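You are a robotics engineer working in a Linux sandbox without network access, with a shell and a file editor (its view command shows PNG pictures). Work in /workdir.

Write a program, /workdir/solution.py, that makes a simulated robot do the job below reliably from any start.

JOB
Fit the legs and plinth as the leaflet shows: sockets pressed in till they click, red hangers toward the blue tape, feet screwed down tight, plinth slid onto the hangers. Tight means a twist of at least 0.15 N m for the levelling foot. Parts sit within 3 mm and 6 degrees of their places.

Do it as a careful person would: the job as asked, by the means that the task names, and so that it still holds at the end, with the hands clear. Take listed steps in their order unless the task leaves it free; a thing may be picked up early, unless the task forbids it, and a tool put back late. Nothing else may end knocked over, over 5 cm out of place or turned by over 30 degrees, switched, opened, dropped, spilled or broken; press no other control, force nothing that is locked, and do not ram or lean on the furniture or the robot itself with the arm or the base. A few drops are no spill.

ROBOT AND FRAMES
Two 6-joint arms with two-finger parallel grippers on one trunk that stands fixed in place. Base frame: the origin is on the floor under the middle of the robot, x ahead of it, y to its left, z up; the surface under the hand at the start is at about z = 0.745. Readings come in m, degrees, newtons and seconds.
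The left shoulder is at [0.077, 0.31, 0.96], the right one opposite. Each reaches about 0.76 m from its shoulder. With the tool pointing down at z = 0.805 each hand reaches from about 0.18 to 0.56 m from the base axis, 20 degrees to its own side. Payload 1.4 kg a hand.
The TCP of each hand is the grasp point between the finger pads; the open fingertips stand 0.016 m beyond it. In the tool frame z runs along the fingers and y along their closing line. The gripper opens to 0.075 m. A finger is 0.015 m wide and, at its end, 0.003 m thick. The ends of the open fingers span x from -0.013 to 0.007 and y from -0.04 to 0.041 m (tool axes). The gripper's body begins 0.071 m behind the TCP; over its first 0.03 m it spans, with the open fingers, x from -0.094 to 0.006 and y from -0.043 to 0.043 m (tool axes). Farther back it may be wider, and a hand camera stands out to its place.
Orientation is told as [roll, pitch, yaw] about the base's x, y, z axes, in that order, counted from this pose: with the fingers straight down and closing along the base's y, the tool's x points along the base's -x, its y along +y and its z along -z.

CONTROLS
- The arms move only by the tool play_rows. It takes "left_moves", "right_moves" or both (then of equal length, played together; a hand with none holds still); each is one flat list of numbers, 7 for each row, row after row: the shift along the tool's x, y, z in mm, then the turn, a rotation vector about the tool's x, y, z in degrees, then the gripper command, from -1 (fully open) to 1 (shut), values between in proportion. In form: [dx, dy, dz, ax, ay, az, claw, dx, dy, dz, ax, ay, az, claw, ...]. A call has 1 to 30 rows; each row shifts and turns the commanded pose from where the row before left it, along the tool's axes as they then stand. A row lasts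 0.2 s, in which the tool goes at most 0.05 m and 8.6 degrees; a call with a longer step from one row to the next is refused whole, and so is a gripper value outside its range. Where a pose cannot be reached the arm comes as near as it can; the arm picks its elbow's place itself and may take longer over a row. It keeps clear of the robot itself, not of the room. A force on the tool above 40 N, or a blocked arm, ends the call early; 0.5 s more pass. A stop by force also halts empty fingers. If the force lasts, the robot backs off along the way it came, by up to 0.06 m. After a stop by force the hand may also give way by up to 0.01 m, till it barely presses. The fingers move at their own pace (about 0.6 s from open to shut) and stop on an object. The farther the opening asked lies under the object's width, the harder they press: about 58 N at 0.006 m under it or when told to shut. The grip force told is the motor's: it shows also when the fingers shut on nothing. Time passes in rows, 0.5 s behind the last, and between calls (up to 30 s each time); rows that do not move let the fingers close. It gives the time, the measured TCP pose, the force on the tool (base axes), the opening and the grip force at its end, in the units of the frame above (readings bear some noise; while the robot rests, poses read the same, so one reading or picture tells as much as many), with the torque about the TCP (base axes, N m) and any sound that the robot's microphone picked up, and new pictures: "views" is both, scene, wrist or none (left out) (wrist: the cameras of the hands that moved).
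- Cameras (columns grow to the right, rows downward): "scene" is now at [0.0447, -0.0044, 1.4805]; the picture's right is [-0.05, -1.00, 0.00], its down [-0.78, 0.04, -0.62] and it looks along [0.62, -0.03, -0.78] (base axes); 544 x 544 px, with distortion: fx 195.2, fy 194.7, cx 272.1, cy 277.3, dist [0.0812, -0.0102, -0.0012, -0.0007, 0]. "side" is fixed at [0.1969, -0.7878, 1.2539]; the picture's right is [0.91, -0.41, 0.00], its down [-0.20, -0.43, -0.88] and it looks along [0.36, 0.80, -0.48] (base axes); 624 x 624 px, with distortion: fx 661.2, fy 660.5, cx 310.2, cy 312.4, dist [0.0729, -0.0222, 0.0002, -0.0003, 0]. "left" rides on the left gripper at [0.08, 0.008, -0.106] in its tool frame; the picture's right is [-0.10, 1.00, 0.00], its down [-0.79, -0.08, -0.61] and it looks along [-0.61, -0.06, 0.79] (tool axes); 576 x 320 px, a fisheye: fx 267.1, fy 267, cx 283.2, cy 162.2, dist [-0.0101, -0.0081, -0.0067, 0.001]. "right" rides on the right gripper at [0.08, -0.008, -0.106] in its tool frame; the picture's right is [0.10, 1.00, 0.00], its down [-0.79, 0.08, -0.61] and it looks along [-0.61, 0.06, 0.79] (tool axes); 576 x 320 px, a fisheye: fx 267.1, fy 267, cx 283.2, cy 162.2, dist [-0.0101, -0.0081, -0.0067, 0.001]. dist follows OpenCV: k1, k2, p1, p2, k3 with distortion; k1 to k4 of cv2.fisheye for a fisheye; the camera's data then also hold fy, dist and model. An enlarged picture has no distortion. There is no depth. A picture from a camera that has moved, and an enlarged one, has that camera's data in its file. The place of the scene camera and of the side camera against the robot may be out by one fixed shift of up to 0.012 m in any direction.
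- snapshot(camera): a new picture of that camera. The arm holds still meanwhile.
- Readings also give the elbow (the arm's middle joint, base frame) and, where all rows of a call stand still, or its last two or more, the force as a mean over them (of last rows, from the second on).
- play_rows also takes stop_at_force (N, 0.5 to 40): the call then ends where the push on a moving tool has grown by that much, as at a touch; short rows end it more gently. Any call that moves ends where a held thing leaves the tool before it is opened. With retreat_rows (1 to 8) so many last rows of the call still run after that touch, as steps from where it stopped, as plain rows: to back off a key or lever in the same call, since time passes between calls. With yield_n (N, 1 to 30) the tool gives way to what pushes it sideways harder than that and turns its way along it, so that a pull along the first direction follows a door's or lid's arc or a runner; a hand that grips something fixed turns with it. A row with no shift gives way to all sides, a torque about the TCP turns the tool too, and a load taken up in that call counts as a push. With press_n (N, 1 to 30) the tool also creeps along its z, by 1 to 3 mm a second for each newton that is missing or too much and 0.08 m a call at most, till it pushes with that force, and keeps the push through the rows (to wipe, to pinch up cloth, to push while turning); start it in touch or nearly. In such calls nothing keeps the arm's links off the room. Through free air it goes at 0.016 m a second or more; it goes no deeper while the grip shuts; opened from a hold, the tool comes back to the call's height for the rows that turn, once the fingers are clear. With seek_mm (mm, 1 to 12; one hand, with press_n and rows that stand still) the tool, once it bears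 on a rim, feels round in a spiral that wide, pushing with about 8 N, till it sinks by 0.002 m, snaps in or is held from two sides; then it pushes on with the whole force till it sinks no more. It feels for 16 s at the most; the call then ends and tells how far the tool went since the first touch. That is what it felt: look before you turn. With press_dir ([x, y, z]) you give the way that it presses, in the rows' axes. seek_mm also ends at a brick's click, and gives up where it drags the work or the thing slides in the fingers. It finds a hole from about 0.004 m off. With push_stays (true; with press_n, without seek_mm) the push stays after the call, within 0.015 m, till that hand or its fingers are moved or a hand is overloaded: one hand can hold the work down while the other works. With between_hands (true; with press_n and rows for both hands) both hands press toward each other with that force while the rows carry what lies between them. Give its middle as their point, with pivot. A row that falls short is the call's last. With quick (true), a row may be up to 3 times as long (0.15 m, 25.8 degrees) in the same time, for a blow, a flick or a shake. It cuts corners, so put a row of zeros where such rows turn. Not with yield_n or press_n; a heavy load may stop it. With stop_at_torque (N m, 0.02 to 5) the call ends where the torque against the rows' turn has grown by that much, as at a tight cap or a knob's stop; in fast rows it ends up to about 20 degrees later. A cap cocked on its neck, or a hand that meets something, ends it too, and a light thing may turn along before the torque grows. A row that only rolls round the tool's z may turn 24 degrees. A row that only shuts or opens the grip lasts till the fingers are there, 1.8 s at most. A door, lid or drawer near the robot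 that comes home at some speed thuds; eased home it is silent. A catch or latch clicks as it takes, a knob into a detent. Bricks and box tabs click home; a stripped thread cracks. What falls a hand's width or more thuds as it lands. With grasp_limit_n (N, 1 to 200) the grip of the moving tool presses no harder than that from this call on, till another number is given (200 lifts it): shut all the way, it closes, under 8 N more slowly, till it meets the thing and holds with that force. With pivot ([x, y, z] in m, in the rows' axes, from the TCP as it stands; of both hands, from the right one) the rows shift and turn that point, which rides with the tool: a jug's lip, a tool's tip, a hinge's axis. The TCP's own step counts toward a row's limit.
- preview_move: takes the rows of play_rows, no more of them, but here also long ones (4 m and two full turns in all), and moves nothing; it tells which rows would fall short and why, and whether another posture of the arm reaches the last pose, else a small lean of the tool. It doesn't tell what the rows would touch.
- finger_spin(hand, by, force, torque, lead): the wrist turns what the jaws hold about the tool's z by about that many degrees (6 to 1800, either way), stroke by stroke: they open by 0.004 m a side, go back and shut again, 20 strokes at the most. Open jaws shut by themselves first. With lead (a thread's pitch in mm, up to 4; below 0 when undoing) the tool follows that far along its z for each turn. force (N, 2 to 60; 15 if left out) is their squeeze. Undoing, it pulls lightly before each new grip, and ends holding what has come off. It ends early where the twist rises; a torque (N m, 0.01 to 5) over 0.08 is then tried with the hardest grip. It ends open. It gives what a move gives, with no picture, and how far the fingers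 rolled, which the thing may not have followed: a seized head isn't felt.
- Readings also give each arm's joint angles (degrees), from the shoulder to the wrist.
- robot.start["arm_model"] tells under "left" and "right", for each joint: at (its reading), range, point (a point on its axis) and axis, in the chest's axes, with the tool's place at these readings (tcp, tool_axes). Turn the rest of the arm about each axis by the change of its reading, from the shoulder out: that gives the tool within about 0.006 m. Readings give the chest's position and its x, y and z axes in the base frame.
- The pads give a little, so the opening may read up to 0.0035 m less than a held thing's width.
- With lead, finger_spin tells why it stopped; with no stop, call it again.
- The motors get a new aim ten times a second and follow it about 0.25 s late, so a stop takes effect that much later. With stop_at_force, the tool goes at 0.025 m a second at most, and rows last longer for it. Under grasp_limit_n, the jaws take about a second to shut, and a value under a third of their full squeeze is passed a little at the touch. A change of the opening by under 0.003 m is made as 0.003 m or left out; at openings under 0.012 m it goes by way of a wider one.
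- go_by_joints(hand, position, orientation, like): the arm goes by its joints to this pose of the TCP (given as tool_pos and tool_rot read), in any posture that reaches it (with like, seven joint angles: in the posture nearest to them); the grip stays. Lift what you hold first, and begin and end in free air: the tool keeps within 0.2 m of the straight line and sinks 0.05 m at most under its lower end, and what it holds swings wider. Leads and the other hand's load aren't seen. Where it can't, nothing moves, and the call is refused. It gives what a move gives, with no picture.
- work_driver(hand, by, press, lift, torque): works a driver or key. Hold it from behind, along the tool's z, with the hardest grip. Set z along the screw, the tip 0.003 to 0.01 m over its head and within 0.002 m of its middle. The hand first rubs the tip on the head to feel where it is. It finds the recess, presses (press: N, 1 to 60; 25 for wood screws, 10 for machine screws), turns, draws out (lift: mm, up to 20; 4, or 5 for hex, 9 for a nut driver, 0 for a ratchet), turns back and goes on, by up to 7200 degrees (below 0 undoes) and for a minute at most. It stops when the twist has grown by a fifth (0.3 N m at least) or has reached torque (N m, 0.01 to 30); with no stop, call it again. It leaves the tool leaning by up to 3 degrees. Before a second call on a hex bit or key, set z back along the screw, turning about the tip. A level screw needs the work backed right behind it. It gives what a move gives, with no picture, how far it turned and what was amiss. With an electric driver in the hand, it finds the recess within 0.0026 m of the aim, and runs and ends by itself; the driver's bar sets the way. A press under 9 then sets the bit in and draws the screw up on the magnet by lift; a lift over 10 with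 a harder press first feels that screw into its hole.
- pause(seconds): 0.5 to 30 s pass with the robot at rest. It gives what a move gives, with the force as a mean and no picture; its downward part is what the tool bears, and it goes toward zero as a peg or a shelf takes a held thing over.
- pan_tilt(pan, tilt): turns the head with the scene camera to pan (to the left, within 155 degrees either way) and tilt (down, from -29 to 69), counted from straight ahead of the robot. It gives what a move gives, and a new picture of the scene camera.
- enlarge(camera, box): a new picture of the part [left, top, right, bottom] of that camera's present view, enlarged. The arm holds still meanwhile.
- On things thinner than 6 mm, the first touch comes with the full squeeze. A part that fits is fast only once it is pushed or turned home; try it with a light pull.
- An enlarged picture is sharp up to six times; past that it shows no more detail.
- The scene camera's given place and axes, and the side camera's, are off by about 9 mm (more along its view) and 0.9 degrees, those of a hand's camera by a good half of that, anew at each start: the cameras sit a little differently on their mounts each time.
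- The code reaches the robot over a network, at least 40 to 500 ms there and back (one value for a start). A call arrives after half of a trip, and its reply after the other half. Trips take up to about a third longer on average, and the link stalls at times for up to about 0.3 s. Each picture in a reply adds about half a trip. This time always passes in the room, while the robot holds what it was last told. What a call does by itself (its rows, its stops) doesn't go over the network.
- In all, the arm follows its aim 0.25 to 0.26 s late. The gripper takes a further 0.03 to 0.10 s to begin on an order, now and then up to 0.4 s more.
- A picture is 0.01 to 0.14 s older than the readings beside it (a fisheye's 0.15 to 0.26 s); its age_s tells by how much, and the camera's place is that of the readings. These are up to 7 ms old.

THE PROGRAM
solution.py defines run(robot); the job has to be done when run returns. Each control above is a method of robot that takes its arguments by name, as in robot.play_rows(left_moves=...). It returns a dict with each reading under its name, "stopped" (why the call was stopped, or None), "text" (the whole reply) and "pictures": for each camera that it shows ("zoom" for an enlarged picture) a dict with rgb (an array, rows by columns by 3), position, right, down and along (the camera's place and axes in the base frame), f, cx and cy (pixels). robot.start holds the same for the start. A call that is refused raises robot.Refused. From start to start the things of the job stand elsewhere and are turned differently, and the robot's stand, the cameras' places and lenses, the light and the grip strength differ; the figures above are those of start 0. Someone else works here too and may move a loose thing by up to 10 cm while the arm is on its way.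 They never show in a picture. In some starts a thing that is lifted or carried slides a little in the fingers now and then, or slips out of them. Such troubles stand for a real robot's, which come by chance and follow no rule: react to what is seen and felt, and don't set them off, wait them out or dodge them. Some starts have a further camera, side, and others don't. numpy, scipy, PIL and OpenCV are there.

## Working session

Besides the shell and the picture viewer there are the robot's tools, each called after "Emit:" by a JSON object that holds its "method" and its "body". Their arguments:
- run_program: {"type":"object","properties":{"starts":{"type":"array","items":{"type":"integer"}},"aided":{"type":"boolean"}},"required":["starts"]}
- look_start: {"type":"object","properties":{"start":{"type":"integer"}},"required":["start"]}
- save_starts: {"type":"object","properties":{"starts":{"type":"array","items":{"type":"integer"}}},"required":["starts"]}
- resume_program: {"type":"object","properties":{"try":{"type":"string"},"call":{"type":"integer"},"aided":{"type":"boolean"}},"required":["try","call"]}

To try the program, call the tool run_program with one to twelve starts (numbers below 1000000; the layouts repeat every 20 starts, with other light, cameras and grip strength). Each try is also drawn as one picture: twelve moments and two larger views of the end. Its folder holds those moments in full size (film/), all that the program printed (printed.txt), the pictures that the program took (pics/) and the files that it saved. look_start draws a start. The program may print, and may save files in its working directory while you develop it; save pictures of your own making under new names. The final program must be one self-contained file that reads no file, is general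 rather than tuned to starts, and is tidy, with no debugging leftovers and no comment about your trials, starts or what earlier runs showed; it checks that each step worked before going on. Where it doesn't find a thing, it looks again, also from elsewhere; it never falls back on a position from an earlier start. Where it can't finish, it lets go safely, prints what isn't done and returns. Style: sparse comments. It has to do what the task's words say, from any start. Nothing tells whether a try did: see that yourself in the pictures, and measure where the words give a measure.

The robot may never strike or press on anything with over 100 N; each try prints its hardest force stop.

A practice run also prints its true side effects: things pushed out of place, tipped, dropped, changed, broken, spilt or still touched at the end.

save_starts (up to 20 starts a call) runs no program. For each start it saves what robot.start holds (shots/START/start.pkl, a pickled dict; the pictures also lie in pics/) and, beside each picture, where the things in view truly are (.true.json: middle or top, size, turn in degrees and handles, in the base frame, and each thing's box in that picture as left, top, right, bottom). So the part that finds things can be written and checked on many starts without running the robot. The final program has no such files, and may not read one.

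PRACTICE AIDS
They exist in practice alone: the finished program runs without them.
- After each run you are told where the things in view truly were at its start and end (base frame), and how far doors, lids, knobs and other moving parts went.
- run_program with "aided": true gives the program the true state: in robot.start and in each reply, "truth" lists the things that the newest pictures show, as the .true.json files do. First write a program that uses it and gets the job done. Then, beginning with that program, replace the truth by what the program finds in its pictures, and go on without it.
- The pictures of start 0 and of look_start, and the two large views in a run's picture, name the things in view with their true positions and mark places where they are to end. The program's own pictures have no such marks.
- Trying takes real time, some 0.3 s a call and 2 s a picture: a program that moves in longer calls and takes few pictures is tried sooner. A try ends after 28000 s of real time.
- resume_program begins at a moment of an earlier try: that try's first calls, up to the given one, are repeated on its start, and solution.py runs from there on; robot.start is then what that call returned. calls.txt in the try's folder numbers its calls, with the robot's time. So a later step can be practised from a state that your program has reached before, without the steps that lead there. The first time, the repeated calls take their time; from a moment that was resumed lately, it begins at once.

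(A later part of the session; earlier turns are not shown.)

Emit:
{"method": "run_program", "body": {"starts": [301,1006,417,1063]}}

```text
start 301: the program ran to its end; ended at 243 s after 95 calls; force stops 0; side effects: none; picture: runs/035_start301/film.png
truly, at the start (base frame, m): upturned unit floor middle [0.565, -0.04, 0.765], turned -90.0 degrees; square leg post middle [0.604, 0.152, 0.793], turned 105.0 degrees; square leg post middle [0.409, 0.194, 0.793], turned -72.0 degrees; square leg post middle [0.397, 0.306, 0.793], turned 64.0 degrees; square leg post middle [0.766, 0.306, 0.758], turned 11.0 degrees; plinth hanger middle [0.4, -0.038, 0.762], turned -148.0 degrees; plinth hanger middle [0.502, -0.317, 0.762], turned -176.0 degrees; short plinth middle [0.55, -0.421, 0.798], turned 180.0 degrees; knock in leg socket middle [0.648, 0.328, 0.772], turned 7.0 degrees; knock in leg socket middle [0.519, 0.39, 0.768], turned 85.0 degrees; knock in leg socket middle [0.468, 0.27, 0.772], turned 117.0 degrees; knock in leg socket middle [0.513, 0.169, 0.773], turned 117.0 degrees; levelling foot middle [0.415, -0.233, 0.768], turned -171.0 degrees; levelling foot middle [0.686, -0.348, 0.768], turned -9.0 degrees; levelling foot middle [0.568, -0.277, 0.769], turned 39.0 degrees; levelling foot middle [0.577, -0.366, 0.768], turned -14.0 degrees
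truly, at the end (base frame, m): upturned unit floor middle [0.565, -0.04, 0.765], turned -90.0 degrees; square leg post middle [0.604, 0.152, 0.793], turned 105.0 degrees; square leg post middle [0.409, 0.194, 0.793], turned -72.0 degrees; square leg post middle [0.397, 0.306, 0.793], turned 64.0 degrees; square leg post middle [0.766, 0.306, 0.758], turned 11.0 degrees; plinth hanger middle [0.4, -0.038, 0.762], turned -148.0 degrees; plinth hanger middle [0.502, -0.317, 0.762], turned -176.0 degrees; short plinth middle [0.55, -0.421, 0.798], turned 180.0 degrees; knock in leg socket middle [0.648, 0.328, 0.772], turned 7.0 degrees; knock in leg socket middle [0.519, 0.39, 0.768], turned 85.0 degrees; knock in leg socket middle [0.468, 0.27, 0.772], turned 117.0 degrees; knock in leg socket middle [0.513, 0.169, 0.773], turned 117.0 degrees; levelling foot middle [0.415, -0.233, 0.768], turned -171.0 degrees; levelling foot middle [0.686, -0.348, 0.768], turned -9.0 degrees; levelling foot middle [0.568, -0.277, 0.769], turned 39.0 degrees; levelling foot middle [0.577, -0.366, 0.768], turned -14.0 degrees
Not done: 4 x socket, 4 x post, 2 x hanger, 4 x foot, 1 x plinth

start 1006: the program ran to its end; ended at 212 s after 96 calls; force stops 0; side effects: none; picture: runs/035_start1006/film.png
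truly, at the start (base frame, m): upturned unit floor middle [0.456, 0.079, 0.765], turned -91.0 degrees; square leg post middle [0.519, 0.409, 0.793], turned -2.0 degrees; square leg post middle [0.307, 0.121, 0.793], turned -178.0 degrees; square leg post middle [0.389, 0.351, 0.793], turned -37.0 degrees; square leg post middle [0.341, 0.316, 0.793], turned 16.0 degrees; plinth hanger middle [0.407, -0.14, 0.762], turned -150.0 degrees; plinth hanger middle [0.377, -0.21, 0.762], turned -94.0 degrees; short plinth middle [0.435, -0.302, 0.798], turned 179.0 degrees; knock in leg socket middle [0.459, 0.467, 0.772], turned 39.0 degrees; knock in leg socket middle [0.283, 0.218, 0.768], turned 81.0 degrees; knock in leg socket middle [0.295, 0.449, 0.772], turned -61.0 degrees; knock in leg socket middle [0.552, 0.464, 0.772], turned -100.0 degrees; levelling foot middle [0.571, -0.136, 0.769], turned 34.0 degrees; levelling foot middle [0.537, -0.203, 0.769], turned -91.0 degrees; levelling foot middle [0.484, -0.138, 0.769], turned -80.0 degrees; levelling foot middle [0.475, -0.249, 0.768], turned -105.0 degrees
truly, at the end (base frame, m): upturned unit floor middle [0.456, 0.079, 0.765], turned -91.0 degrees; square leg post middle [0.519, 0.409, 0.793], turned -2.0 degrees; square leg post middle [0.307, 0.121, 0.793], turned -178.0 degrees; square leg post middle [0.389, 0.351, 0.793], turned -37.0 degrees; square leg post middle [0.341, 0.316, 0.793], turned 16.0 degrees; plinth hanger middle [0.407, -0.14, 0.762], turned -150.0 degrees; plinth hanger middle [0.377, -0.21, 0.762], turned -94.0 degrees; short plinth middle [0.435, -0.302, 0.798], turned 179.0 degrees; knock in leg socket middle [0.459, 0.467, 0.772], turned 39.0 degrees; knock in leg socket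 middle [0.283, 0.218, 0.768], turned 81.0 degrees; knock in leg socket middle [0.295, 0.449, 0.772], turned -61.0 degrees; knock in leg socket middle [0.552, 0.464, 0.772], turned -100.0 degrees; levelling foot middle [0.571, -0.136, 0.769], turned 34.0 degrees; levelling foot middle [0.537, -0.203, 0.769], turned -91.0 degrees; levelling foot middle [0.484, -0.138, 0.769], turned -80.0 degrees; levelling foot middle [0.475, -0.249, 0.768], turned -105.0 degrees
Not done: 4 x socket, 4 x post, 2 x hanger, 4 x foot, 1 x plinth

start 417: the program ran to its end; ended at 183 s after 93 calls; force stops 0; side effects: none; picture: runs/035_start417/film.png
truly, at the start (base frame, m): upturned unit floor middle [0.465, 0.06, 0.765], turned -90.0 degrees; square leg post middle [0.458, 0.411, 0.793], turned -104.0 degrees; square leg post middle [0.367, 0.523, 0.758], turned 100.0 degrees; square leg post middle [0.536, 0.394, 0.793], turned -9.0 degrees; square leg post middle [0.532, 0.443, 0.793], turned -79.0 degrees; plinth hanger middle [0.295, -0.102, 0.762], turned 165.0 degrees; plinth hanger middle [0.332, -0.246, 0.762], turned 167.0 degrees; short plinth middle [0.45, -0.321, 0.798], turned -180.0 degrees; knock in leg socket middle [0.605, 0.37, 0.768], turned -12.0 degrees; knock in leg socket middle [0.514, 0.292, 0.773], turned 128.0 degrees; knock in leg socket middle [0.425, 0.332, 0.772], turned -141.0 degrees; knock in leg socket middle [0.383, 0.248, 0.772], turned -36.0 degrees; levelling foot middle [0.584, -0.127, 0.769], turned 106.0 degrees; levelling foot middle [0.6, -0.234, 0.768], turned 43.0 degrees; levelling foot middle [0.47, -0.14, 0.769], turned -90.0 degrees; levelling foot middle [0.456, -0.256, 0.769], turned 122.0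 degrees
truly, at the end (base frame, m): upturned unit floor middle [0.465, 0.06, 0.765], turned -90.0 degrees; square leg post middle [0.458, 0.411, 0.793], turned -104.0 degrees; square leg post middle [0.367, 0.523, 0.758], turned 100.0 degrees; square leg post middle [0.536, 0.394, 0.793], turned -9.0 degrees; square leg post middle [0.532, 0.443, 0.793], turned -79.0 degrees; plinth hanger middle [0.295, -0.102, 0.762], turned 165.0 degrees; plinth hanger middle [0.332, -0.246, 0.762], turned 167.0 degrees; short plinth middle [0.45, -0.321, 0.798], turned -180.0 degrees; knock in leg socket middle [0.605, 0.37, 0.768], turned -12.0 degrees; knock in leg socket middle [0.514, 0.292, 0.773], turned 128.0 degrees; knock in leg socket middle [0.425, 0.332, 0.772], turned -141.0 degrees; knock in leg socket middle [0.383, 0.248, 0.772], turned -36.0 degrees; levelling foot middle [0.584, -0.127, 0.769], turned 106.0 degrees; levelling foot middle [0.6, -0.234, 0.768], turned 43.0 degrees; levelling foot middle [0.47, -0.14, 0.769], turned -90.0 degrees; levelling foot middle [0.456, -0.256, 0.769], turned 122.0 degrees
Not done: 4 x socket, 4 x post, 2 x hanger, 4 x foot, 1 x plinth

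start 1063: the program ran to its end; ended at 210 s after 93 calls; force stops 0; side effects: none; picture: runs/035_start1063/film.png
truly, at the start (base frame, m): upturned unit floor middle [0.408, 0.012, 0.765], turned -90.0 degrees; square leg post middle [0.45, 0.293, 0.793], turned 175.0 degrees; square leg post middle [0.272, 0.409, 0.793], turned -164.0 degrees; square leg post middle [0.264, 0.225, 0.793], turned -134.0 degrees; square leg post middle [0.243, 0.017, 0.793], turned 135.0 degrees; plinth hanger middle [0.236, -0.301, 0.761], turned -116.0 degrees; plinth hanger middle [0.345, -0.258, 0.762], turned 157.0 degrees; short plinth middle [0.431, -0.337, 0.798], turned 6.0 degrees; knock in leg socket middle [0.552, 0.386, 0.768], turned 136.0 degrees; knock in leg socket middle [0.366, 0.349, 0.772], turned 25.0 degrees; knock in leg socket middle [0.454, 0.392, 0.772], turned -93.0 degrees; knock in leg socket middle [0.281, 0.333, 0.772], turned 164.0 degrees; levelling foot middle [0.543, -0.162, 0.768], turned -170.0 degrees; levelling foot middle [0.496, -0.267, 0.769], turned -90.0 degrees; levelling foot middle [0.348, -0.168, 0.768], turned 14.0 degrees; levelling foot middle [0.416, -0.268, 0.769], turned -90.0 degrees
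truly, at the end (base frame, m): upturned unit floor middle [0.408, 0.012, 0.765], turned -90.0 degrees; square leg post middle [0.45, 0.293, 0.793], turned 175.0 degrees; square leg post middle [0.272, 0.409, 0.793], turned -164.0 degrees; square leg post middle [0.264, 0.225, 0.793], turned -134.0 degrees; square leg post middle [0.243, 0.017, 0.793], turned 135.0 degrees; plinth hanger middle [0.236, -0.301, 0.761], turned -116.0 degrees; plinth hanger middle [0.345, -0.258, 0.762], turned 157.0 degrees; short plinth middle [0.431, -0.337, 0.798], turned 6.0 degrees; knock in leg socket middle [0.552, 0.386, 0.768], turned 136.0 degrees; knock in leg socket middle [0.366, 0.349, 0.772], turned 25.0 degrees; knock in leg socket middle [0.454, 0.392, 0.772], turned -93.0 degrees; knock in leg socket middle [0.281, 0.333, 0.772], turned 164.0 degrees; levelling foot middle [0.543, -0.162, 0.768], turned -170.0 degrees; levelling foot middle [0.496, -0.267, 0.769], turned -90.0 degrees; levelling foot middle [0.348, -0.168, 0.768], turned 14.0 degrees; levelling foot middle [0.416, -0.268, 0.769], turned -90.0 degrees
Not done: 4 x socket, 4 x post, 2 x hanger, 4 x foot, 1 x plinth
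```

```bash
cd /workdir && for s in 301 1006 417 1063; do echo == $s; grep -E "RESULT|MORE|locate|TROUBLE|Error" runs/035_start$s/log.txt | cut -c1-200; done
```

```text
== 301
[63 163]     #14 locate plinth 0.95/522 [ 0.8 -7.7 -5.9  0.4 -1.   0.4]
[63 163] RESULT relocate [array([ 1., -8., -6.,  0., -1.,  0.])]
[68 176]     MORE missing [0, 0, 0, 0, 1] [('socket', ('any way', 0.8161138296127319, np.float64(0.7410374143143262))), ('post', ('any way', 0.7958534955978394, np.float64(0.7466432214221432)))]
[70 178]     MORE missing [0, 0, 0, 0, 1] [('socket', ('any way', 0.8161138296127319, np.float64(0.7410374143143262))), ('post', ('any way', 0.7958534955978394, np.float64(0.7466432214221432)))]
[75 191]     MORE missing [0, 0, 0, 0, 1] [('socket', ('any way', 0.8161138296127319, np.float64(0.7410374143143262))), ('post', ('any way', 0.7958534955978394, np.float64(0.7466432214221432)))]
[80 204]     MORE missing [0, 0, 0, 0, 1] [('socket', ('any way', 0.8161138296127319, np.float64(0.7410374143143262))), ('post', ('any way', 0.7958534955978394, np.float64(0.7466432214221432)))]
[82 208]     MORE missing [0, 0, 0, 0, 1] [('socket', ('any way', 0.8161138296127319, np.float64(0.7410374143143262))), ('post', ('any way', 0.7958534955978394, np.float64(0.7466432214221432)))]
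[84 212]     MORE missing [0, 0, 0, 0, 1] [('socket', ('any way', 0.8161138296127319, np.float64(0.7410374143143262))), ('post', ('any way', 0.7958534955978394, np.float64(0.7466432214221432)))]
[89 224]     MORE missing [0, 0, 0, 0, 1] [('socket', ('any way', 0.8161138296127319, np.float64(0.7410374143143262))), ('post', ('any way', 0.7958534955978394, np.float64(0.7466432214221432)))]
[91 229]     MORE missing [0, 0, 0, 0, 1] [('socket', ('any way', 0.8161138296127319, np.float64(0.7410374143143262))), ('post', ('any way', 0.7958534955978394, np.float64(0.7466432214221432)))]
[93 235]     MORE missing [0, 0, 0, 0, 0] [('post', ('any way', 0.7958534955978394, np.float64(0.7466432214221432))), ('plinth', ('as usual', 0.9241645932197571, np.float64(0.8699529361984366)))]
[93 235] RESULT sweep [(array([ -48.,  -23.,   -6.,    2.,    0., -176.]), ('as usual', 0.9241645932197571, np.float64(0.8699529361984366)))]
== 1006
[70 144]     #14 locate plinth 0.91/542 [ 0.2 -4.5 -6.6  0.  -1.7  0.8]
[70 144] RESULT relocate [array([ 0., -4., -7.,  0., -2.,  1.])]
[75 158]     MORE missing [0, 0, 0, 0, 1] [('post', ('any way', 0.8497577905654907, np.float64(0.6967075939629868))), ('socket', ('any way', 0.7185603380203247, np.float64(0.6551843645541262)))]
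[77 163]     MORE missing [0, 0, 0, 0, 1] [('post', ('any way', 0.8497577905654907, np.float64(0.6967075939629868))), ('socket', ('any way', 0.7185603380203247, np.float64(0.6551843645541262)))]
[79 166]     MORE missing [0, 0, 0, 0, 1] [('post', ('any way', 0.8497577905654907, np.float64(0.6967075939629868))), ('socket', ('any way', 0.7185603380203247, np.float64(0.6551843645541262)))]
[81 170]     MORE missing [0, 0, 0, 0, 1] [('post', ('any way', 0.8497577905654907, np.float64(0.6967075939629868))), ('socket', ('any way', 0.7185603380203247, np.float64(0.6551843645541262)))]
[83 175]     MORE missing [0, 0, 0, 0, 1] [('post', ('any way', 0.8497577905654907, np.float64(0.6967075939629868))), ('socket', ('any way', 0.7185603380203247, np.float64(0.6551843645541262)))]
[85 178]     MORE missing [0, 0, 0, 0, 1] [('post', ('any way', 0.8497577905654907, np.float64(0.6967075939629868))), ('socket', ('any way', 0.7185603380203247, np.float64(0.6551843645541262)))]
[87 182]     MORE missing [0, 0, 0, 0, 1] [('post', ('any way', 0.8497577905654907, np.float64(0.6967075939629868))), ('socket', ('any way', 0.7185603380203247, np.float64(0.6551843645541262)))]
[92 196]     MORE missing [0, 0, 0, 0, 1] [('post', ('any way', 0.8497577905654907, np.float64(0.6967075939629868))), ('socket', ('any way', 0.7185603380203247, np.float64(0.6551843645541262)))]
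[94 201]     MORE missing [0, 0, 0, 0, 0] [('socket', ('any way', 0.7185603380203247, np.float64(0.6551843645541262))), ('plinth', ('any way', 0.8407926559448242, np.float64(0.7579666249184813)))]
[94 201] RESULT sweep [(array([ 2., -6., -5., -0., -2.,  0.]), ('any way', 0.8407926559448242, np.float64(0.7579666249184813)))]
== 417
[63 98]     #14 locate plinth 0.88/544 [ 0.9 -6.1 -6.2 -0.2 -1.7  0.6]
[63 98] RESULT relocate [array([ 1., -6., -6., -0., -2.,  1.])]
[68 111]     MORE missing [0, 0, 0, 0, 1] [('post', ('as before', 0.9197793006896973, np.float64(0.8255144875450654))), ('socket', ('any way', 0.7862248420715332, np.float64(0.6942095991931089)))]
[70 116]     MORE missing [0, 0, 0, 0, 1] [('post', ('as before', 0.9197793006896973, np.float64(0.8255144875450654))), ('socket', ('any way', 0.7862248420715332, np.float64(0.6942095991931089)))]
[72 121]     MORE missing [0, 0, 0, 0, 1] [('post', ('as before', 0.9197793006896973, np.float64(0.8255144875450654))), ('socket', ('any way', 0.7862248420715332, np.float64(0.6942095991931089)))]
[74 125]     MORE missing [0, 0, 0, 0, 1] [('post', ('as before', 0.9197793006896973, np.float64(0.8255144875450654))), ('socket', ('any way', 0.7862248420715332, np.float64(0.6942095991931089)))]
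[76 130]     MORE missing [0, 0, 0, 0, 1] [('post', ('as before', 0.9197793006896973, np.float64(0.8255144875450654))), ('socket', ('any way', 0.7862248420715332, np.float64(0.6942095991931089)))]
[78 134]     MORE missing [0, 0, 0, 0, 1] [('post', ('as before', 0.9197793006896973, np.float64(0.8255144875450654))), ('socket', ('any way', 0.7862248420715332, np.float64(0.6942095991931089)))]
[80 138]     MORE missing [0, 0, 0, 0, 1] [('post', ('as before', 0.9197793006896973, np.float64(0.8255144875450654))), ('socket', ('any way', 0.7862248420715332, np.float64(0.6942095991931089)))]
[85 152]     MORE missing [0, 0, 0, 0, 1] [('post', ('as before', 0.9197793006896973, np.float64(0.8255144875450654))), ('socket', ('any way', 0.7862248420715332, np.float64(0.6942095991931089)))]
[87 157]     MORE missing [0, 0, 0, 0, 1] [('post', ('as before', 0.9197793006896973, np.float64(0.8255144875450654))), ('socket', ('any way', 0.7862248420715332, np.float64(0.6942095991931089)))]
[89 166]     MORE missing [0, 0, 0, 0, 1] [('post', ('as before', 0.9197793006896973, np.float64(0.8255144875450654))), ('socket', ('any way', 0.7862248420715332, np.float64(0.6942095991931089)))]
[91 175]     MORE missing [0, 0, 0, 0, 0] [('socket', ('any way', 0.7862248420715332, np.float64(0.6942095991931089))), ('plinth', ('as usual', 0.8876806497573853, np.float64(0.8174837862700751)))]
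[91 175] RESULT sweep [(array([ 1., -7., -5., -1., -1.,  1.]), ('as usual', 0.8876806497573853, np.float64(0.8174837862700751)))]
== 1063
[67 143]     #14 locate plinth 1.00/251 [-2.5 -4.   2.4 -0.3 -1.3  0.2]
[67 143] RESULT relocate [array([-2., -4.,  2., -0., -1.,  0.])]
[72 157]     MORE missing [0, 0, 0, 0, 1] [('socket', ('any way', 0.7814580798149109, np.float64(0.7456238957720482))), ('post', ('any way', 0.9338833689689636, np.float64(0.73880382150008)))]
[74 162]     MORE missing [0, 0, 0, 0, 1] [('socket', ('any way', 0.7814580798149109, np.float64(0.7456238957720482))), ('post', ('any way', 0.9338833689689636, np.float64(0.73880382150008)))]
[76 165]     MORE missing [0, 0, 0, 0, 1] [('socket', ('any way', 0.7814580798149109, np.float64(0.7456238957720482))), ('post', ('any way', 0.9338833689689636, np.float64(0.73880382150008)))]
[78 168]     MORE missing [0, 0, 0, 0, 1] [('socket', ('any way', 0.7814580798149109, np.float64(0.7456238957720482))), ('post', ('any way', 0.9338833689689636, np.float64(0.73880382150008)))]
[80 175]     MORE missing [0, 0, 0, 0, 1] [('socket', ('any way', 0.7814580798149109, np.float64(0.7456238957720482))), ('post', ('any way', 0.9338833689689636, np.float64(0.73880382150008)))]
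[82 181]     MORE missing [0, 0, 0, 0, 1] [('socket', ('any way', 0.7814580798149109, np.float64(0.7456238957720482))), ('post', ('any way', 0.9338833689689636, np.float64(0.73880382150008)))]
[87 192]     MORE missing [0, 0, 0, 0, 1] [('socket', ('any way', 0.7814580798149109, np.float64(0.7456238957720482))), ('post', ('any way', 0.9338833689689636, np.float64(0.73880382150008)))]
[89 197]     MORE missing [0, 0, 0, 0, 1] [('socket', ('any way', 0.7814580798149109, np.float64(0.7456238957720482))), ('post', ('any way', 0.9338833689689636, np.float64(0.73880382150008)))]
[91 204]     MORE missing [0, 0, 0, 0, 0] [('post', ('any way', 0.9338833689689636, np.float64(0.73880382150008))), ('plinth', ('as usual', 0.9212962985038757, np.float64(0.8871283408628051)))]
[91 204] RESULT sweep [(array([-2., -3.,  2., -0., -1.,  0.]), ('as usual', 0.9212962985038757, np.float64(0.8871283408628051)))]
```

```bash
cd /workdir && export OMP_NUM_THREADS=1 OPENBLAS_NUM_THREADS=1
(python3 mock.py 0 1 2 3 4 5 6 7 8 9 > /tmp/m0.txt 2>&1 &  python3 mock.py 10 11 12 13 14 15 16 17 18 19 > /tmp/m1.txt 2>&1 &) ; cat src/a_geom.py src/b_shapes.py src/e_kinds.py
```

```text
"""Fits sockets, posts, hangers, feet and the plinth to an upturned unit floor."""
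import itertools
import math

import cv2
import numpy as np
from scipy.optimize import least_squares
from scipy.spatial import ConvexHull
from scipy.spatial.transform import Rotation

MM = 0.001
UP = np.array([0.0, 0.0, 1.0])
TABLE_Z, TRAY_Z, BOARD_Z = 0.745, 0.754, 0.774


class Trouble(Exception):
    """A step did not work."""


# ---------------------------------------------------------------- poses

def unit(v):
    v = np.asarray(v, float)
    return v / np.maximum(np.linalg.norm(v, axis=-1, keepdims=True), 1e-12)


def size(v):
    return float(np.linalg.norm(v))


def turn(vector):
    return cv2.Rodrigues(np.asarray(vector, float))[0]


def turn_of(R):
    return Rotation.from_matrix(R[:3, :3]).as_rotvec()


def pose(R=None, p=(0, 0, 0)):
    T = np.eye(4)
    if R is not None:
        T[:3, :3] = R[:3, :3]
    T[:3, 3] = p
    return T


def shift(x=0.0, y=0.0, z=0.0):
    return pose(None, (x, y, z))


def rot(axis, degrees):
    c, s = math.cos(math.radians(degrees)), math.sin(math.radians(degrees))
    i, j = {"x": (1, 2), "y": (2, 0), "z": (0, 1)}[axis]
    T = np.eye(4)
    T[i, i], T[i, j], T[j, i], T[j, j] = c, -s, s, c
    return T


def inv(T):
    return pose(T[:3, :3].T, -T[:3, :3].T @ T[:3, 3])


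def apply(T, P):
    return np.asarray(P, float) @ T[:3, :3].T + T[:3, 3]


def moved(T, v):
    return pose(T, T[:3, 3] + v)


def raised(T, dz):
    return moved(T, UP * dz)


def nudged(T, x):
    """T shifted by x[:3] and turned about its own origin by x[3:], in the outer axes."""
    return pose(turn(x[3:]) @ T[:3, :3], T[:3, 3] + x[:3])


def offset(A, B):
    """The nudge that takes A to B."""
    return np.r_[B[:3, 3] - A[:3, 3], turn_of(B[:3, :3] @ A[:3, :3].T)]


def angle(a, b):
    return math.degrees(math.acos(np.clip(unit(a) @ unit(b), -1, 1)))


def yaw_of(T):
    return math.degrees(math.atan2(T[1, 0] - T[0, 1], T[0, 0] + T[1, 1]))


def wrap(degrees, period=360):
    return (degrees + period / 2) % period - period / 2


def level(T):
    return pose(rot("z", yaw_of(T)), T[:3, 3])


# ---------------------------------------------------------------- shapes (given in mm)

def rect(x0, x1, y0, y1):
    return np.array([[x0, y0], [x1, y0], [x1, y1], [x0, y1]], float)


def square(side):
    return rect(-side / 2, side / 2, -side / 2, side / 2)


def circle(radius, x=0.0, y=0.0, n=32):
    a = np.arange(n) * 2 * math.pi / n
    return np.c_[x + radius * np.cos(a), y + radius * np.sin(a)]


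class Shape:
    """Edge samples to look for in pictures, and convex solids that hide them."""

    def __init__(self, step):
        self.step, self.rows, self.solids, self.boxes = step, [], [], []

    def edge(self, a, b, n1, n2, bevel=0.0, smooth=False):
        a, b = np.array(a, float), np.array(b, float)
        n = max(1, round(size(b - a) / self.step))
        for t in (np.arange(n) + 0.5) / n:
            self.rows.append(np.r_[(a + t * (b - a)) * MM, unit(b - a), n1, n2, bevel * MM, smooth])

    def outline(self, poly, z, up=None, bevel=0.0):
        """The rim of a prism's end face, or with no `up` a line drawn on a top face."""
        for a, b in zip(poly, np.roll(poly, -1, 0)):
            side = unit([b[1] - a[1], a[0] - b[0], 0])
            self.edge([*a, z], [*b, z], UP * (up or 1), side if up else UP, bevel)

    def prism(self, poly, z0, z1, bevel=0.0, ends=(True, True)):
        """Counter-clockwise for an outer wall, clockwise for a hole."""
        for wanted, z, up in zip(ends, (z0, z1), (-1, 1)):
            if wanted:
                self.outline(poly, z, up, bevel)
        for a, b, c in zip(np.roll(poly, 1, 0), poly, np.roll(poly, -1, 0)):
            n1, n2 = unit([b[1] - a[1], a[0] - b[0], 0]), unit([c[1] - b[1], b[0] - c[0], 0])
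            smooth, convex = n1 @ n2 > 0.7, np.cross(n1, n2)[2] > 0
            self.edge([*b, z0 + bevel], [*b, z1 - bevel], n1, n2, bevel * (convex and not smooth), smooth)

    def solid(self, poly, z0, z1):
        side = unit((np.roll(poly, -1, 0) - poly) @ [[0, -1], [1, 0]])
        planes = np.c_[side, np.zeros(len(poly)), (side * poly).sum(1) * MM]
        self.solids.append(np.r_[planes, [[0, 0, 1, z1 * MM], [0, 0, -1, -z0 * MM]]])
        self.boxes.append(np.r_[np.c_[poly, np.full(len(poly), z0)], np.c_[poly, np.full(len(poly), z1)]] * MM)

    def block(self, poly, z0, z1, bevel=0.0, ends=(True, True)):
        self.prism(poly, z0, z1, bevel, ends)
        self.solid(poly[::max(1, len(poly) // 16)], z0, z1)

    def walls(self, outer, inner, z0, z1):
        o, i = outer / 2, inner / 2
        for r in ((-o, o, i, o), (-o, o, -o, -i), (i, o, -o, o), (-o, -i, -o, o)):
            self.solid(rect(*r), z0, z1)

    def add(self, other, T):
        rows = np.array(other.rows)
        for i in (0, 3, 6, 9):
            rows[:, i:i + 3] = rows[:, i:i + 3] @ T[:3, :3].T + (T[:3, 3] if i == 0 else 0)
        self.rows += list(rows)
        for planes, corners in zip(other.solids, other.boxes):
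            normals = planes[:, :3] @ T[:3, :3].T
            self.solids.append(np.c_[normals, planes[:, 3] + normals @ T[:3, 3]])
            self.boxes.append(apply(T, corners))

    def done(self):
        rows = np.array(self.rows)
        self.points, self.tangents, self.n1, self.n2 = (rows[:, i:i + 3] for i in (0, 3, 6, 9))
        self.bevel, self.smooth = rows[:, 12:13], rows[:, 13] > 0
        if self.boxes:
            self.corners = np.concatenate(self.boxes)
            self.middle = (self.corners.min(0) + self.corners.max(0)) / 2
        return self


def socket_shape(flange=3.9, top=25.8, outer=34.5, inner=26.5, peg=4.0, bevel=1.35):
    s = Shape(2.5)
    s.block(square(50), 0, flange, bevel)
    s.prism(square(outer), flange, top, bevel, (False, True))
    s.outline(square(outer), flange)
    s.prism(square(inner)[::-1], flange, top, bevel, (False, True))
    s.walls(outer, inner, flange, top)
    for x, y in square(34):
        s.prism(circle(peg, x, y, 12), -7, 0, 0, (False, False))
        s.solid(circle(peg - 0.5, x, y, 6), -10, 0)
    return s.done()


def post_shape(ring=10.8, bore=8.25, bevel=1.7):
    s = Shape(2.5)
    s.block(square(26), 0, 78, bevel)
    s.outline(circle(ring, n=24), 78)
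    s.outline(circle(bore, n=24), 78)
    return s.done()


def hanger_shape(outer=34.9, inner=26.6, neck=4.2, back=29.5, front=32.8, wing=13.8, high=16.0, bevel=1.1):
    s, o = Shape(2.5), outer / 2
    half = [(o, -o), (o, o), (neck, o), (neck, back), (wing, back), (wing, front)]
    s.prism(np.array(half + [(-x, y) for x, y in half[::-1]]), 0, high, bevel)
    s.prism(square(inner)[::-1], 0, high, bevel)
    s.walls(outer, inner, 0, high)
    s.solid(rect(-neck, neck, o - 2, back + 2), 0, high)
    s.solid(rect(-wing, wing, back, front), 0, high)
    return s.done()


def foot_shape(radius=21.2, under=14.0, top=28.8, ring=17.0, pad=12.0, stem=7.5, bevel=2.2):
    s = Shape(2.5)
    s.block(circle(radius, n=48), under, top, bevel)
    s.outline(circle(ring), top)
    s.outline(circle(pad, n=24), top)
    s.block(circle(stem, n=16), 0, under, 0, (True, False))
    return s.done()


def plinth_shape(length=268.0, thick=16.0, high=88.0, apart=85.0, half=17.75, inner=15.25, gap=6.1, deep=8.3, slot=5.8,
                 low=22.3, top=50.0):
    s = Shape(4)
    s.block(rect(-length / 2, length / 2, 0, thick), 0, high)
    s.step = 2
    for x, side in itertools.product((apart, -apart), (1, -1)):
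        hook = np.array([(half, 0), (inner, 0), (inner, -slot), (gap, -slot), (gap, -deep), (half, -deep)])
        s.prism((hook * [side, 1] + [x, 0])[::side], low, top)
        s.solid(rect(*sorted((x + side * gap, x + side * half)), -deep, -slot), low, top)
        s.solid(rect(*sorted((x + side * inner, x + side * half)), -deep, 2), low, top)
    return s.done()


def finger_shape(width):
    """The outline of both fingers as the hand's own camera sees it, in the tool's axes."""
    s, ahead = Shape(1.5), np.array([1.0, 0, 0])
    back = [(7, 3.05, 14.5), (7.1, 7.55, -11.1), (7.3, 23.65, -50)]
    pad = [(7, 0, 16), (-3.85, 0, 16), (-17.6, 0, 0), (-29.7, 0, -19.8)]
    for side, outline in itertools.product((1, -1), (back, pad)):
        corners = [(x, side * (width / MM / 2 + y), z) for x, y, z in outline]
        for a, b in zip(corners, corners[1:]):
            s.edge(a, b, ahead, ahead)
    return s.done()


def hull(points):
    planes = np.unique(ConvexHull(np.array(points) * MM).equations.round(6), axis=0)
    return planes * [1, 1, 1, -1]


# Slices through a finger: z, how far it reaches toward -x, and its thickness.
FINGER = [(16, -4, 3), (0, -18, 5.5), (-11, -27, 7.6), (-33, -49, 17), (-50, -90, 24), (-62, -97, 24)]


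def hand_solids(width):
    half = width / MM / 2
    solids = [hull([(x, side * (half + y), z) for z, far, thick in piece for x in (7.2, far) for y in (0, thick)])
              for side in (1, -1) for piece in (FINGER[:3], FINGER[2:4], FINGER[3:])]
    return solids + [hull(list(itertools.product((-94, 9), (-50, 50), (-54, -90))))]


def hand_balls(hand, closed, opened):
    """Rows of centre and radius: balls that cover the hand between two openings, in the tool's axes."""
    z, far, thick = np.array(FINGER[::-1]).T
    balls = []
    for height in (16, 10, 2, -8, -19, -30, -41, -51, -60):
        end, back = np.interp(height, z, far), np.interp(height, z, thick)
        for x in np.linspace(7, end, 2 + int((7 - end) / 13)):
            out = max(3, back * min(1, 1.25 - (7 - x) / (7 - end) * 0.75))
            balls += [(x, side * y, height, 0) for side in (1, -1) for y in (closed / MM / 2 + 1.5, opened / MM / 2 + out)]
    balls += [(x, y, -76, 15) for x in (-84, -58, -32, -4) for y in (-35, -12, 12, 35)]
    balls += [(-44, 0, height, 35) for height in (-105, -135)]
    balls += [(x, 0, -123, 12) for x in (0, 20, 40, 60)]
    aside = 8 if hand == "left" else -8
    balls += [(x, aside + y, height, 4) for x, height in ((71, -113), (104, -118), (89, -99), (85, -132)) for y in (-12, 12)]
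    balls += [(87, aside, -116, 15), (-84, 0, -96, 20), (-44, 0, -180, 60)]
    return np.array(balls) * MM


SEATS = np.array([[85, 51.3], [-85, 51.3], [85, -75.2], [-85, -75.2]])
HOLES = np.array([seat + corner for seat in SEATS for corner in square(34)])


def board_shape(holes=HOLES, hole=4.3, tape=109.2, bevel=0.3):
    s = Shape(6)
    s.outline(rect(-134, 134, -120, 120), 0, 1, bevel)
    s.solid(rect(-134, 134, -120, 120), -18, 0)
    s.edge([-134, tape, 0], [134, tape, 0], UP, UP)
    for x, y in holes:
        s.outline(circle(hole / math.cos(math.pi / 12), x, y, 12), 0)
    return s.done()


def tray_shape():
    s = Shape(6)
    s.block(rect(-152, 152, -417, 417), -9, 0, 0, (False, True))
    for xs, ys, dx, dy, high in (((7, 92), (212, 307), 24, 7.8, 12), ((22.5, 101), (-200, -279.5), 15.7, 15.7, 13.5),
                                 ((-27.5, 32), (-368, -397), 14.5, 6, 14)):
        for x, y in itertools.product(xs, ys):
            s.block(rect(x - dx, x + dx, y - dy, y + dy), 0, high, 0, (False, True))
    return s.done()


def leaflet_shape():
    """Its origin is the middle of its lower edge, and x runs up the sheet."""
    s = Shape(8)
    s.block(rect(0, 300, -210, 210), -4, 0, 0, (False, True))
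    return s.done()




# ---------------------------------------------------------------- the kinds of things

def about(T, point):
    """The turn T made about a point (mm) instead of the origin."""
    p = np.array(point) * MM
    return pose(None, p) @ T @ pose(None, -p)


class Kind:
    """bulk: boxes x0, x1, y0, y1, z0, z1, rounded upright edges (mm). rests: how it can lie, the usual way first.
    same: turns that leave it as it is."""

    def __init__(self, name, shape, bulk, number=1, colour=None, rests=(), same=(np.eye(4),)):
        self.name, self.shape, self.number, self.colour = name, shape, number, colour
        self.rests, self.same = list(rests), np.array(same)
        bulk = np.array(bulk, float) * MM
        self.boxes = [(np.mean(b[:6].reshape(3, 2), 1), np.diff(b[:6].reshape(3, 2))[:, 0] / 2 - [b[6], b[6], 0], b[6])
                      for b in bulk]

    @property
    def steady(self):
        """The ways in which it may be put down. On its rim a foot would roll away; let go aslant, it tips onto its stem."""
        return [rot("y", tilt) for tilt in (0, 45, 65, 180)] if self is FOOT else self.rests

    def lying(self, rest, step):
        """All the different ways of lying as `rest` does, at yaw steps of about `step` degrees."""
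        upright = abs(rest[2, 2]) > 0.99
        period = 360 / len(self.same) if upright and self.same[-1][2, 2] > 0 else 360
        return [rot("z", yaw) @ rest for yaw in np.arange(0, period, step)]


def spun(n):
    return [rot("z", 360 * i / n) for i in range(n)]


SOCKET = Kind("socket", socket_shape(), [(-25, 25, -25, 25, -10, 3.9, 0), (-17.25, 17.25, -17.25, 17.25, 0, 25.8, 0)], 4, "grey",
              [np.eye(4), rot("y", 109.5), rot("y", 180)], spun(4))
POST = Kind("post", post_shape(), [(-13, 13, -13, 13, 0, 78, 0)], 4, "grey",
            [np.eye(4), rot("y", 90), rot("y", 180)], spun(4))
HANGER = Kind("hanger", hanger_shape(), [(-17.45, 17.45, -17.45, 17.45, 0, 16, 0), (-13.8, 13.8, 17, 32.8, 0, 16, 0)], 2, "red",
              [np.eye(4), rot("y", 90), rot("x", 90), rot("x", -90)], [np.eye(4), about(rot("y", 180), (0, 0, 8))])
FOOT = Kind("foot", foot_shape(), [(-21.2, 21.2, -21.2, 21.2, 14, 28.8, 21.2), (-7.5, 7.5, -7.5, 7.5, 0, 14, 7.5)], 4, "grey",
            [np.eye(4), rot("y", 45), rot("y", 90), rot("y", 180)], spun(24))
PLINTH = Kind("plinth", plinth_shape(),
              [(-134, 134, 0, 16, 0, 88, 0), (67, 103, -8.3, 0, 22, 50, 0), (-103, -67, -8.3, 0, 22, 50, 0)], 1, "green",
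              [np.eye(4), rot("x", 90), rot("x", -90)])
PARTS = (SOCKET, POST, HANGER, FOOT, PLINTH)
BOARD = Kind("floor", board_shape(), [(-134, 134, -120, 120, -20, 0, 0)])
TRAY = Kind("tray", tray_shape(), [(*np.c_[c.min(0), c.max(0)].ravel() / MM, 0) for c in tray_shape().boxes])
LEAFLET = Kind("leaflet", leaflet_shape(), [(0, 300, -210, 210, -5, 0, 0)])
TRUNK = Kind("trunk", None,
             [(-200, 168, -600, 600, 0, 875, 0), (-6, 138, 231, 375, 0, 1020, 72), (-6, 138, -375, -231, 0, 1020, 72)])
# How high over its seat each part first touches, and where it waits while the place is looked at.
TOUCH = {SOCKET: 10 * MM, POST: 21.9 * MM, HANGER: 56.1 * MM, FOOT: 14.8 * MM, PLINTH: 19.5 * MM}
WAITING = {kind: shift(0, 14 * MM, z + 12 * MM) if kind is PLINTH else shift(z=z + 25 * MM) for kind, z in TOUCH.items()}


def nearest_alike(kind, T, like):
    """Of the poses that are all one to the part at T, that nearest to `like`."""
    if kind is FOOT:
        axis = np.cross(like[:3, 2], T[:3, 2])
        return pose(turn(unit(axis) * math.radians(angle(like[:3, 2], T[:3, 2]))) @ like[:3, :3], T[:3, 3])
    return max(T @ kind.same, key=lambda F: np.trace(F[:3, :3] @ like[:3, :3].T))


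class Thing:
    def __init__(self, kind, T):
        self.kind, self.T, self.place = kind, T, None

    @property
    def middle(self):
        return apply(self.T, self.kind.shape.middle)

    def blocker(self, grow=0.5 * MM):
        return self.kind.shape.solids, self.T, grow


class Place:
    """Where a part belongs (T) and where it has got to (at), in the floor's axes, and what it goes onto."""

    def __init__(self, kind, seat, z, base=None):
        self.kind, self.T, self.base = kind, shift(*np.r_[seat, z] * MM), base
        self.thing, self.at, self.done, self.tries = None, self.T, False, 0

    @property
    def height(self):
        return self.at[2, 3] - self.T[2, 3]

    def fill(self, thing, height):
        self.thing, self.at, thing.place = thing, raised(self.T, max(0, height)), self

    def clear(self):
        self.thing.place = None
        self.thing, self.at, self.done = None, self.T, False


def places():
    sockets = [Place(SOCKET, seat, 0) for seat in SEATS]
    posts = [Place(POST, seat, 3.9, socket) for seat, socket in zip(SEATS, sockets)]
    hangers = [Place(HANGER, seat, 25.8, post) for seat, post in zip(SEATS[:2], posts)]
    feet = [Place(FOOT, seat, 67.1, post) for seat, post in zip(SEATS, posts)]
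    return sockets + posts + hangers + feet + [Place(PLINTH, (0, 85.35), 0)]
```

```bash
cd /workdir && cat src/c_vision.py
```

```text
# ---------------------------------------------------------------- fitting shapes to pictures

def camera_pose(pic):
    R = Rotation.from_matrix(np.c_[pic["right"], pic["down"], pic["along"]]).as_matrix()
    return pose(R, pic["position"])


def pixels(pic, C):
    """Where points given in the camera's axes lie in one of its plain, distorted pictures."""
    k = pic["dist"]
    if pic["model"] == "fisheye":
        r = np.maximum(np.hypot(C[:, 0], C[:, 1]), 1e-9)
        t = np.minimum(np.arctan2(r, C[:, 2]), 1.3)
        xy = C[:, :2] * (t * (1 + k[0] * t**2 + k[1] * t**4 + k[2] * t**6 + k[3] * t**8) / r)[:, None]
    else:
        xy = C[:, :2] / C[:, 2:]
        r2 = np.minimum((xy**2).sum(1, keepdims=True), 4)
        xy = xy * (1 + k[0] * r2 + k[1] * r2**2)
    return xy * [pic["f"], pic["fy"]] + [pic["cx"], pic["cy"]]


def sample(image, u):
    flat = u.reshape(len(u), -1, 2).astype(np.float32)
    out = cv2.remap(image, flat[..., 0], flat[..., 1], cv2.INTER_LINEAR, borderMode=cv2.BORDER_REPLICATE)
    return out.reshape(u.shape[:-1] + image.shape[2:])


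class View:
    """An enlarged (pinhole) picture and its camera's pose."""

    def __init__(self, pic, T):
        self.T, self.f, self.centre = T, pic["f"], np.array([pic["cx"], pic["cy"]])
        self.rgb = np.asarray(pic["rgb"], np.float32)
        self.tone = np.log(cv2.GaussianBlur(self.rgb, (0, 0), 0.9) + 30)
        self.limit = np.array(self.rgb.shape[1::-1]) - 1
        self.edges = {}

    def project(self, P):
        C = apply(inv(self.T), P)
        return C[..., :2] / np.maximum(C[..., 2:], 1e-3) * self.f + self.centre

    def rays(self, u):
        xy = (np.asarray(u, float) - self.centre) / self.f
        return np.concatenate([xy, np.ones_like(xy[..., :1])], -1) @ self.T[:3, :3].T

    def on_plane(self, u, z):
        d = self.rays(u)
        return self.T[:3, 3] + d * (z - self.T[2, 3]) / d[..., 2:]

    def inside(self, u, margin=3):
        return ((u > margin) & (u < self.limit - margin)).all(-1)

    def edge_maps(self, blur):
        """Edge strength from 0 to 1 in eight directions."""
        if blur not in self.edges:
            gx, gy = (cv2.Sobel(self.tone, -1, i, 1 - i, scale=0.125) for i in (1, 0))
            xx, xy, yy = (cv2.GaussianBlur((a * b).mean(2), (0, 0), 0.8) for a, b in ((gx, gx), (gx, gy), (gy, gy)))
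            maps = []
            for a in np.arange(8) * math.pi / 8:
                c, s = math.cos(2 * a), math.sin(2 * a)
                along = np.maximum((xx - yy) * c + 2 * xy * s - 0.6 * (xx + yy), 0) / 0.4
                maps.append(cv2.GaussianBlur(along / (xx + yy + 0.02**2), (0, 0), blur))
            self.edges[blur] = np.array(maps)
        return self.edges[blur]


def hidden(P, eye, solids, grow):
    """Which of the points P lie behind one of the convex solids."""
    out = np.zeros(len(P), bool)
    for planes in solids:
        start = P @ planes[:, :3].T - planes[:, 3] - grow
        rate = (eye - P) @ planes[:, :3].T
        t = -start / np.where(np.abs(rate) < 1e-12, 1e-12, rate)
        enter = np.where(rate < 0, t, 0).max(1)
        out |= np.maximum(enter, 0) < np.where(rate >= 0, t, 1).min(1)
    return out


def covered(P, camera, blockers):
    out = np.zeros(len(P), bool)
    for solids, T, grow in blockers:
        back = inv(T)
        out |= hidden(apply(back, P), apply(back, camera[:3, 3]), solids, grow)
    return out


def seen_edges(shape, T, view, blockers=()):
    """The visible edge samples: points (shape's axes), pixels and picture normals."""
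    eye = apply(inv(T), view.T[:3, 3])
    sight = unit(eye - shape.points)
    f1, f2 = (shape.n1 * sight).sum(1) > 0, (shape.n2 * sight).sum(1) > 0
    keep = np.where(shape.smooth, f1 ^ f2, f1 | f2)
    corner = (shape.n1 + shape.n2)[keep]
    out = unit(np.cross(shape.tangents[keep], sight[keep]))
    out *= np.sign((out * corner).sum(1, keepdims=True))
    out = np.where((f1 & f2)[keep, None], unit(corner), out)
    P, D = shape.points[keep] + shape.bevel[keep] * (out - corner), shape.tangents[keep]
    W = apply(T, P)
    u = view.project(W)
    keep = view.inside(u) & ~hidden(P, eye, shape.solids, -0.55 * MM) & ~covered(W, view.T, blockers)
    d = unit(view.project(apply(T, P[keep] + D[keep] * 1e-4)) - u[keep])
    return P[keep], u[keep], d[:, ::-1] * [1, -1]


def find_edges(view, u, normal, reach):
    """Offsets along the normals to the likeliest edges, and how clear these are."""
    s = np.arange(-reach - 1.5, reach + 1.6, 0.5)
    along = normal[:, None, None, ::-1] * [1, -1] * np.array([-1.5, 0, 1.5])[:, None]
    profile = sample(view.tone, u[:, None, None] + normal[:, None, None] * s[:, None, None] + along).mean(2)
    g = np.sqrt(((profile[:, 2:] - profile[:, :-2])**2).mean(2))
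    low, mid, high = g[:, :-2], g[:, 1:-1], g[:, 2:]
    s = s[2:-2]
    clear = mid**2 / (mid**2 + 0.015**2) * ((mid >= low) & (mid > high))
    best = (clear * mid**0.3 * np.exp(-(s / reach)**2)).argmax(1)
    low, mid, high, clear = (a[np.arange(len(u)), best] for a in (low, mid, high, clear))
    return s[best] + 0.25 * np.clip((high - low) / np.maximum(2 * mid - low - high, 1e-9), -1, 1), clear


def slide(shape, T, view, blockers, reach, blur=1.5):
    """Best shift of the shape across the picture within reach (pixels): score and pose."""
    P, u, normal = seen_edges(shape, T, view, blockers)
    if len(P) < 12:
        return 0.0, T
    pick = slice(None, None, max(1, len(P) // 150))
    maps, step = view.edge_maps(blur), max(1, int(blur))
    way = np.round(np.arctan2(normal[pick, 1], normal[pick, 0]) / math.pi * 8).astype(int) % 8
    s = np.arange(-int(reach / step), int(reach / step) + 1) * step
    x, y = (np.clip(np.round(u[pick, i, None] + s).astype(int), 0, view.limit[i]) for i in (0, 1))
    score = maps[way[:, None, None], y[:, :, None], x[:, None, :]].mean(0)
    score *= 1 - 0.15 * (s[:, None]**2 + s**2) / reach**2
    j, i = np.unravel_index(score.argmax(), score.shape)
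    depth = apply(inv(view.T) @ T, P.mean(0))[2]
    return float(score[j, i]), moved(T, view.T[:3, :2] @ [s[i], s[j]] * depth / view.f)


class Fit:
    """A fitted pose, the share of its visible edges that the pictures bear out, and their number."""

    def __init__(self, T, support=0.0, count=0):
        self.T, self.support, self.count = T, support, count
        self.merit = count * (support - 0.5)

    def good(self, support=0.55, count=25):
        return self.support >= support and self.count >= count


def spread(mm, degrees, frame=None, T=None):
    """Prior weights of a pose T from its scatter along and about the room's axes, or those of a frame."""
    weights = np.diag(1 / np.r_[np.broadcast_to(mm, 3) * MM, np.radians(np.broadcast_to(degrees, 3))]**2)
    if frame is None:
        return weights
    R, J = frame[:3, :3].T, np.zeros((6, 6))
    J[:3, :3] = J[3:, 3:] = R
    J[:3, 3:] = R @ np.cross(np.eye(3), frame[:3, 3] - T[:3, 3]).T
    return J.T @ weights @ J


def fit(shape, T, views, prior, blockers=(), anchor=None, reaches=(6, 4, 3, 2, 2)):
    """Draws the shape's edges onto those in the views; the prior ties it to the anchor pose."""
    anchor = T if anchor is None else anchor
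    result = Fit(T)
    for reach in reaches:
        marks = []
        for view in views:
            P, u, normal = seen_edges(shape, T, view, blockers)
            if len(P):
                gap, clear = find_edges(view, u, normal, reach)
                marks.append((view, P, u + normal * gap[:, None], normal, clear))
        if not marks:
            return Fit(T)
        for _ in range(3):
            H, b, hits = prior.copy(), prior @ offset(T, anchor), []
            for view, P, goal, normal, clear in marks:
                W = apply(T, P)
                C = apply(inv(view.T), W)
                miss = ((goal - view.project(W)) * normal).sum(1)
                g = np.c_[normal, -(normal * C[:, :2]).sum(1) / C[:, 2]] * view.f / C[:, 2:] @ view.T[:3, :3].T
                J = np.c_[g, np.cross(W - T[:3, 3], g)]
                w = clear / (1 + (miss / (0.35 * reach))**2)**2
                H += J.T @ (J * w[:, None])
                b += J.T @ (miss * w)
                hits.append(np.minimum(1, 1.5 * clear) * (np.abs(miss) < 1 + 0.25 * MM * view.f / C[:, 2]))
            T = nudged(T, np.linalg.solve(H, b))
        hits = np.concatenate(hits)
        result = Fit(T, float(hits.mean()), len(hits))
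    return result


def search(shape, guesses, views, prior, blockers=(), reach=12 * MM, keep=3):
    """The best fit from several rough poses, each of which may be off by `reach` across the picture."""
    view = views[0]
    scale = view.f / size(guesses[0][:3, 3] - view.T[:3, 3])
    blur = 1.5 if reach * scale < 40 else 3.0
    slid = sorted((slide(shape, T, view, blockers, reach * scale, blur) for T in guesses), key=lambda s: -s[0])
    fits = [fit(shape, T, views, prior, blockers, reaches=(9, 6, 4, 3, 2, 2)) for _, T in slid[:keep]]
    return max(fits, key=lambda f: f.merit)


def hunt(shape, T, view, prior, blockers=(), keep=5):
    """The best fit within the prior round T: rough poses are bred on ever finer edge maps, and the best few refined."""
    P, u, normal = seen_edges(shape, T, view, blockers)
    if len(P) < 12:
        return Fit(T)
    pick, dice = slice(None, None, 1 + len(P) // 130), np.random.default_rng(0)
    arms, u, normal = P[pick] @ T[:3, :3].T, u[pick], normal[pick]
    way = np.round(np.arctan2(normal[:, 1], normal[:, 0]) / math.pi * 8).astype(int) % 8

    def seen(X):
        return view.project(T[:3, 3] + X[:, None, :3] + arms @ Rotation.from_rotvec(X[:, 3:]).inv().as_matrix())

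    def drawn(weights, n):
        return dice.standard_normal((n, 6)) @ np.linalg.cholesky(np.linalg.inv(weights)).T

    J = ((seen(np.eye(6) * 1e-5) - u) * normal).sum(2) / 1e-5
    motion = J @ J.T / len(u)
    scatter = math.sqrt(np.trace(motion @ np.linalg.inv(prior)))
    X = drawn(prior, 2000)
    for blur in [b for b in (9.0, 5.0, 3.0, 1.5) if b < max(4, scatter / 2)]:
        for _ in range(3):
            x, y = np.moveaxis(np.clip(np.round(seen(X)), 0, view.limit).astype(int), 2, 0)
            score = view.edge_maps(blur)[way, y, x].mean(1) * (1 - 0.006 * ((X @ prior) * X).sum(1))
            ranked, best = X[np.argsort(-score)[:400]], []
            while len(ranked) and len(best) < 30:
                best.append(ranked[0])
                ranked = ranked[(((ranked - best[-1]) @ motion) * (ranked - best[-1])).sum(1) > (0.6 * blur)**2]
            best = np.array(best)
            X = np.r_[best, best[dice.integers(len(best), size=900)] + drawn(4 * prior + motion * 6 / blur**2, 900)]
    fits = [fit(shape, nudged(T, x), [view], prior, blockers, T, (4, 3, 2, 2)) for x in best[:keep]]
    return max(fits + [fit(shape, T, [view], prior, blockers)], key=lambda f: f.merit)


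def enlarged(robot, camera, lens, T, points, least):
    """An enlarged view round the given points, from a camera at pose T."""
    u = pixels(lens, apply(inv(T), points))
    limit = np.array(lens["rgb"].shape[1::-1])
    half = np.minimum(np.maximum(np.ptp(u, axis=0), least), limit) / 2
    middle = np.clip((u.min(0) + u.max(0)) / 2, half, limit - half)
    box = [int(b) for b in (*(middle - half), *(middle + half))]
    return View(robot.enlarge(camera=camera, box=box)["pictures"]["zoom"], T)


def around(points, margin):
    return (np.reshape(points, (-1, 1, 3)) + np.r_[np.eye(3), -np.eye(3)] * margin).reshape(-1, 3)
```

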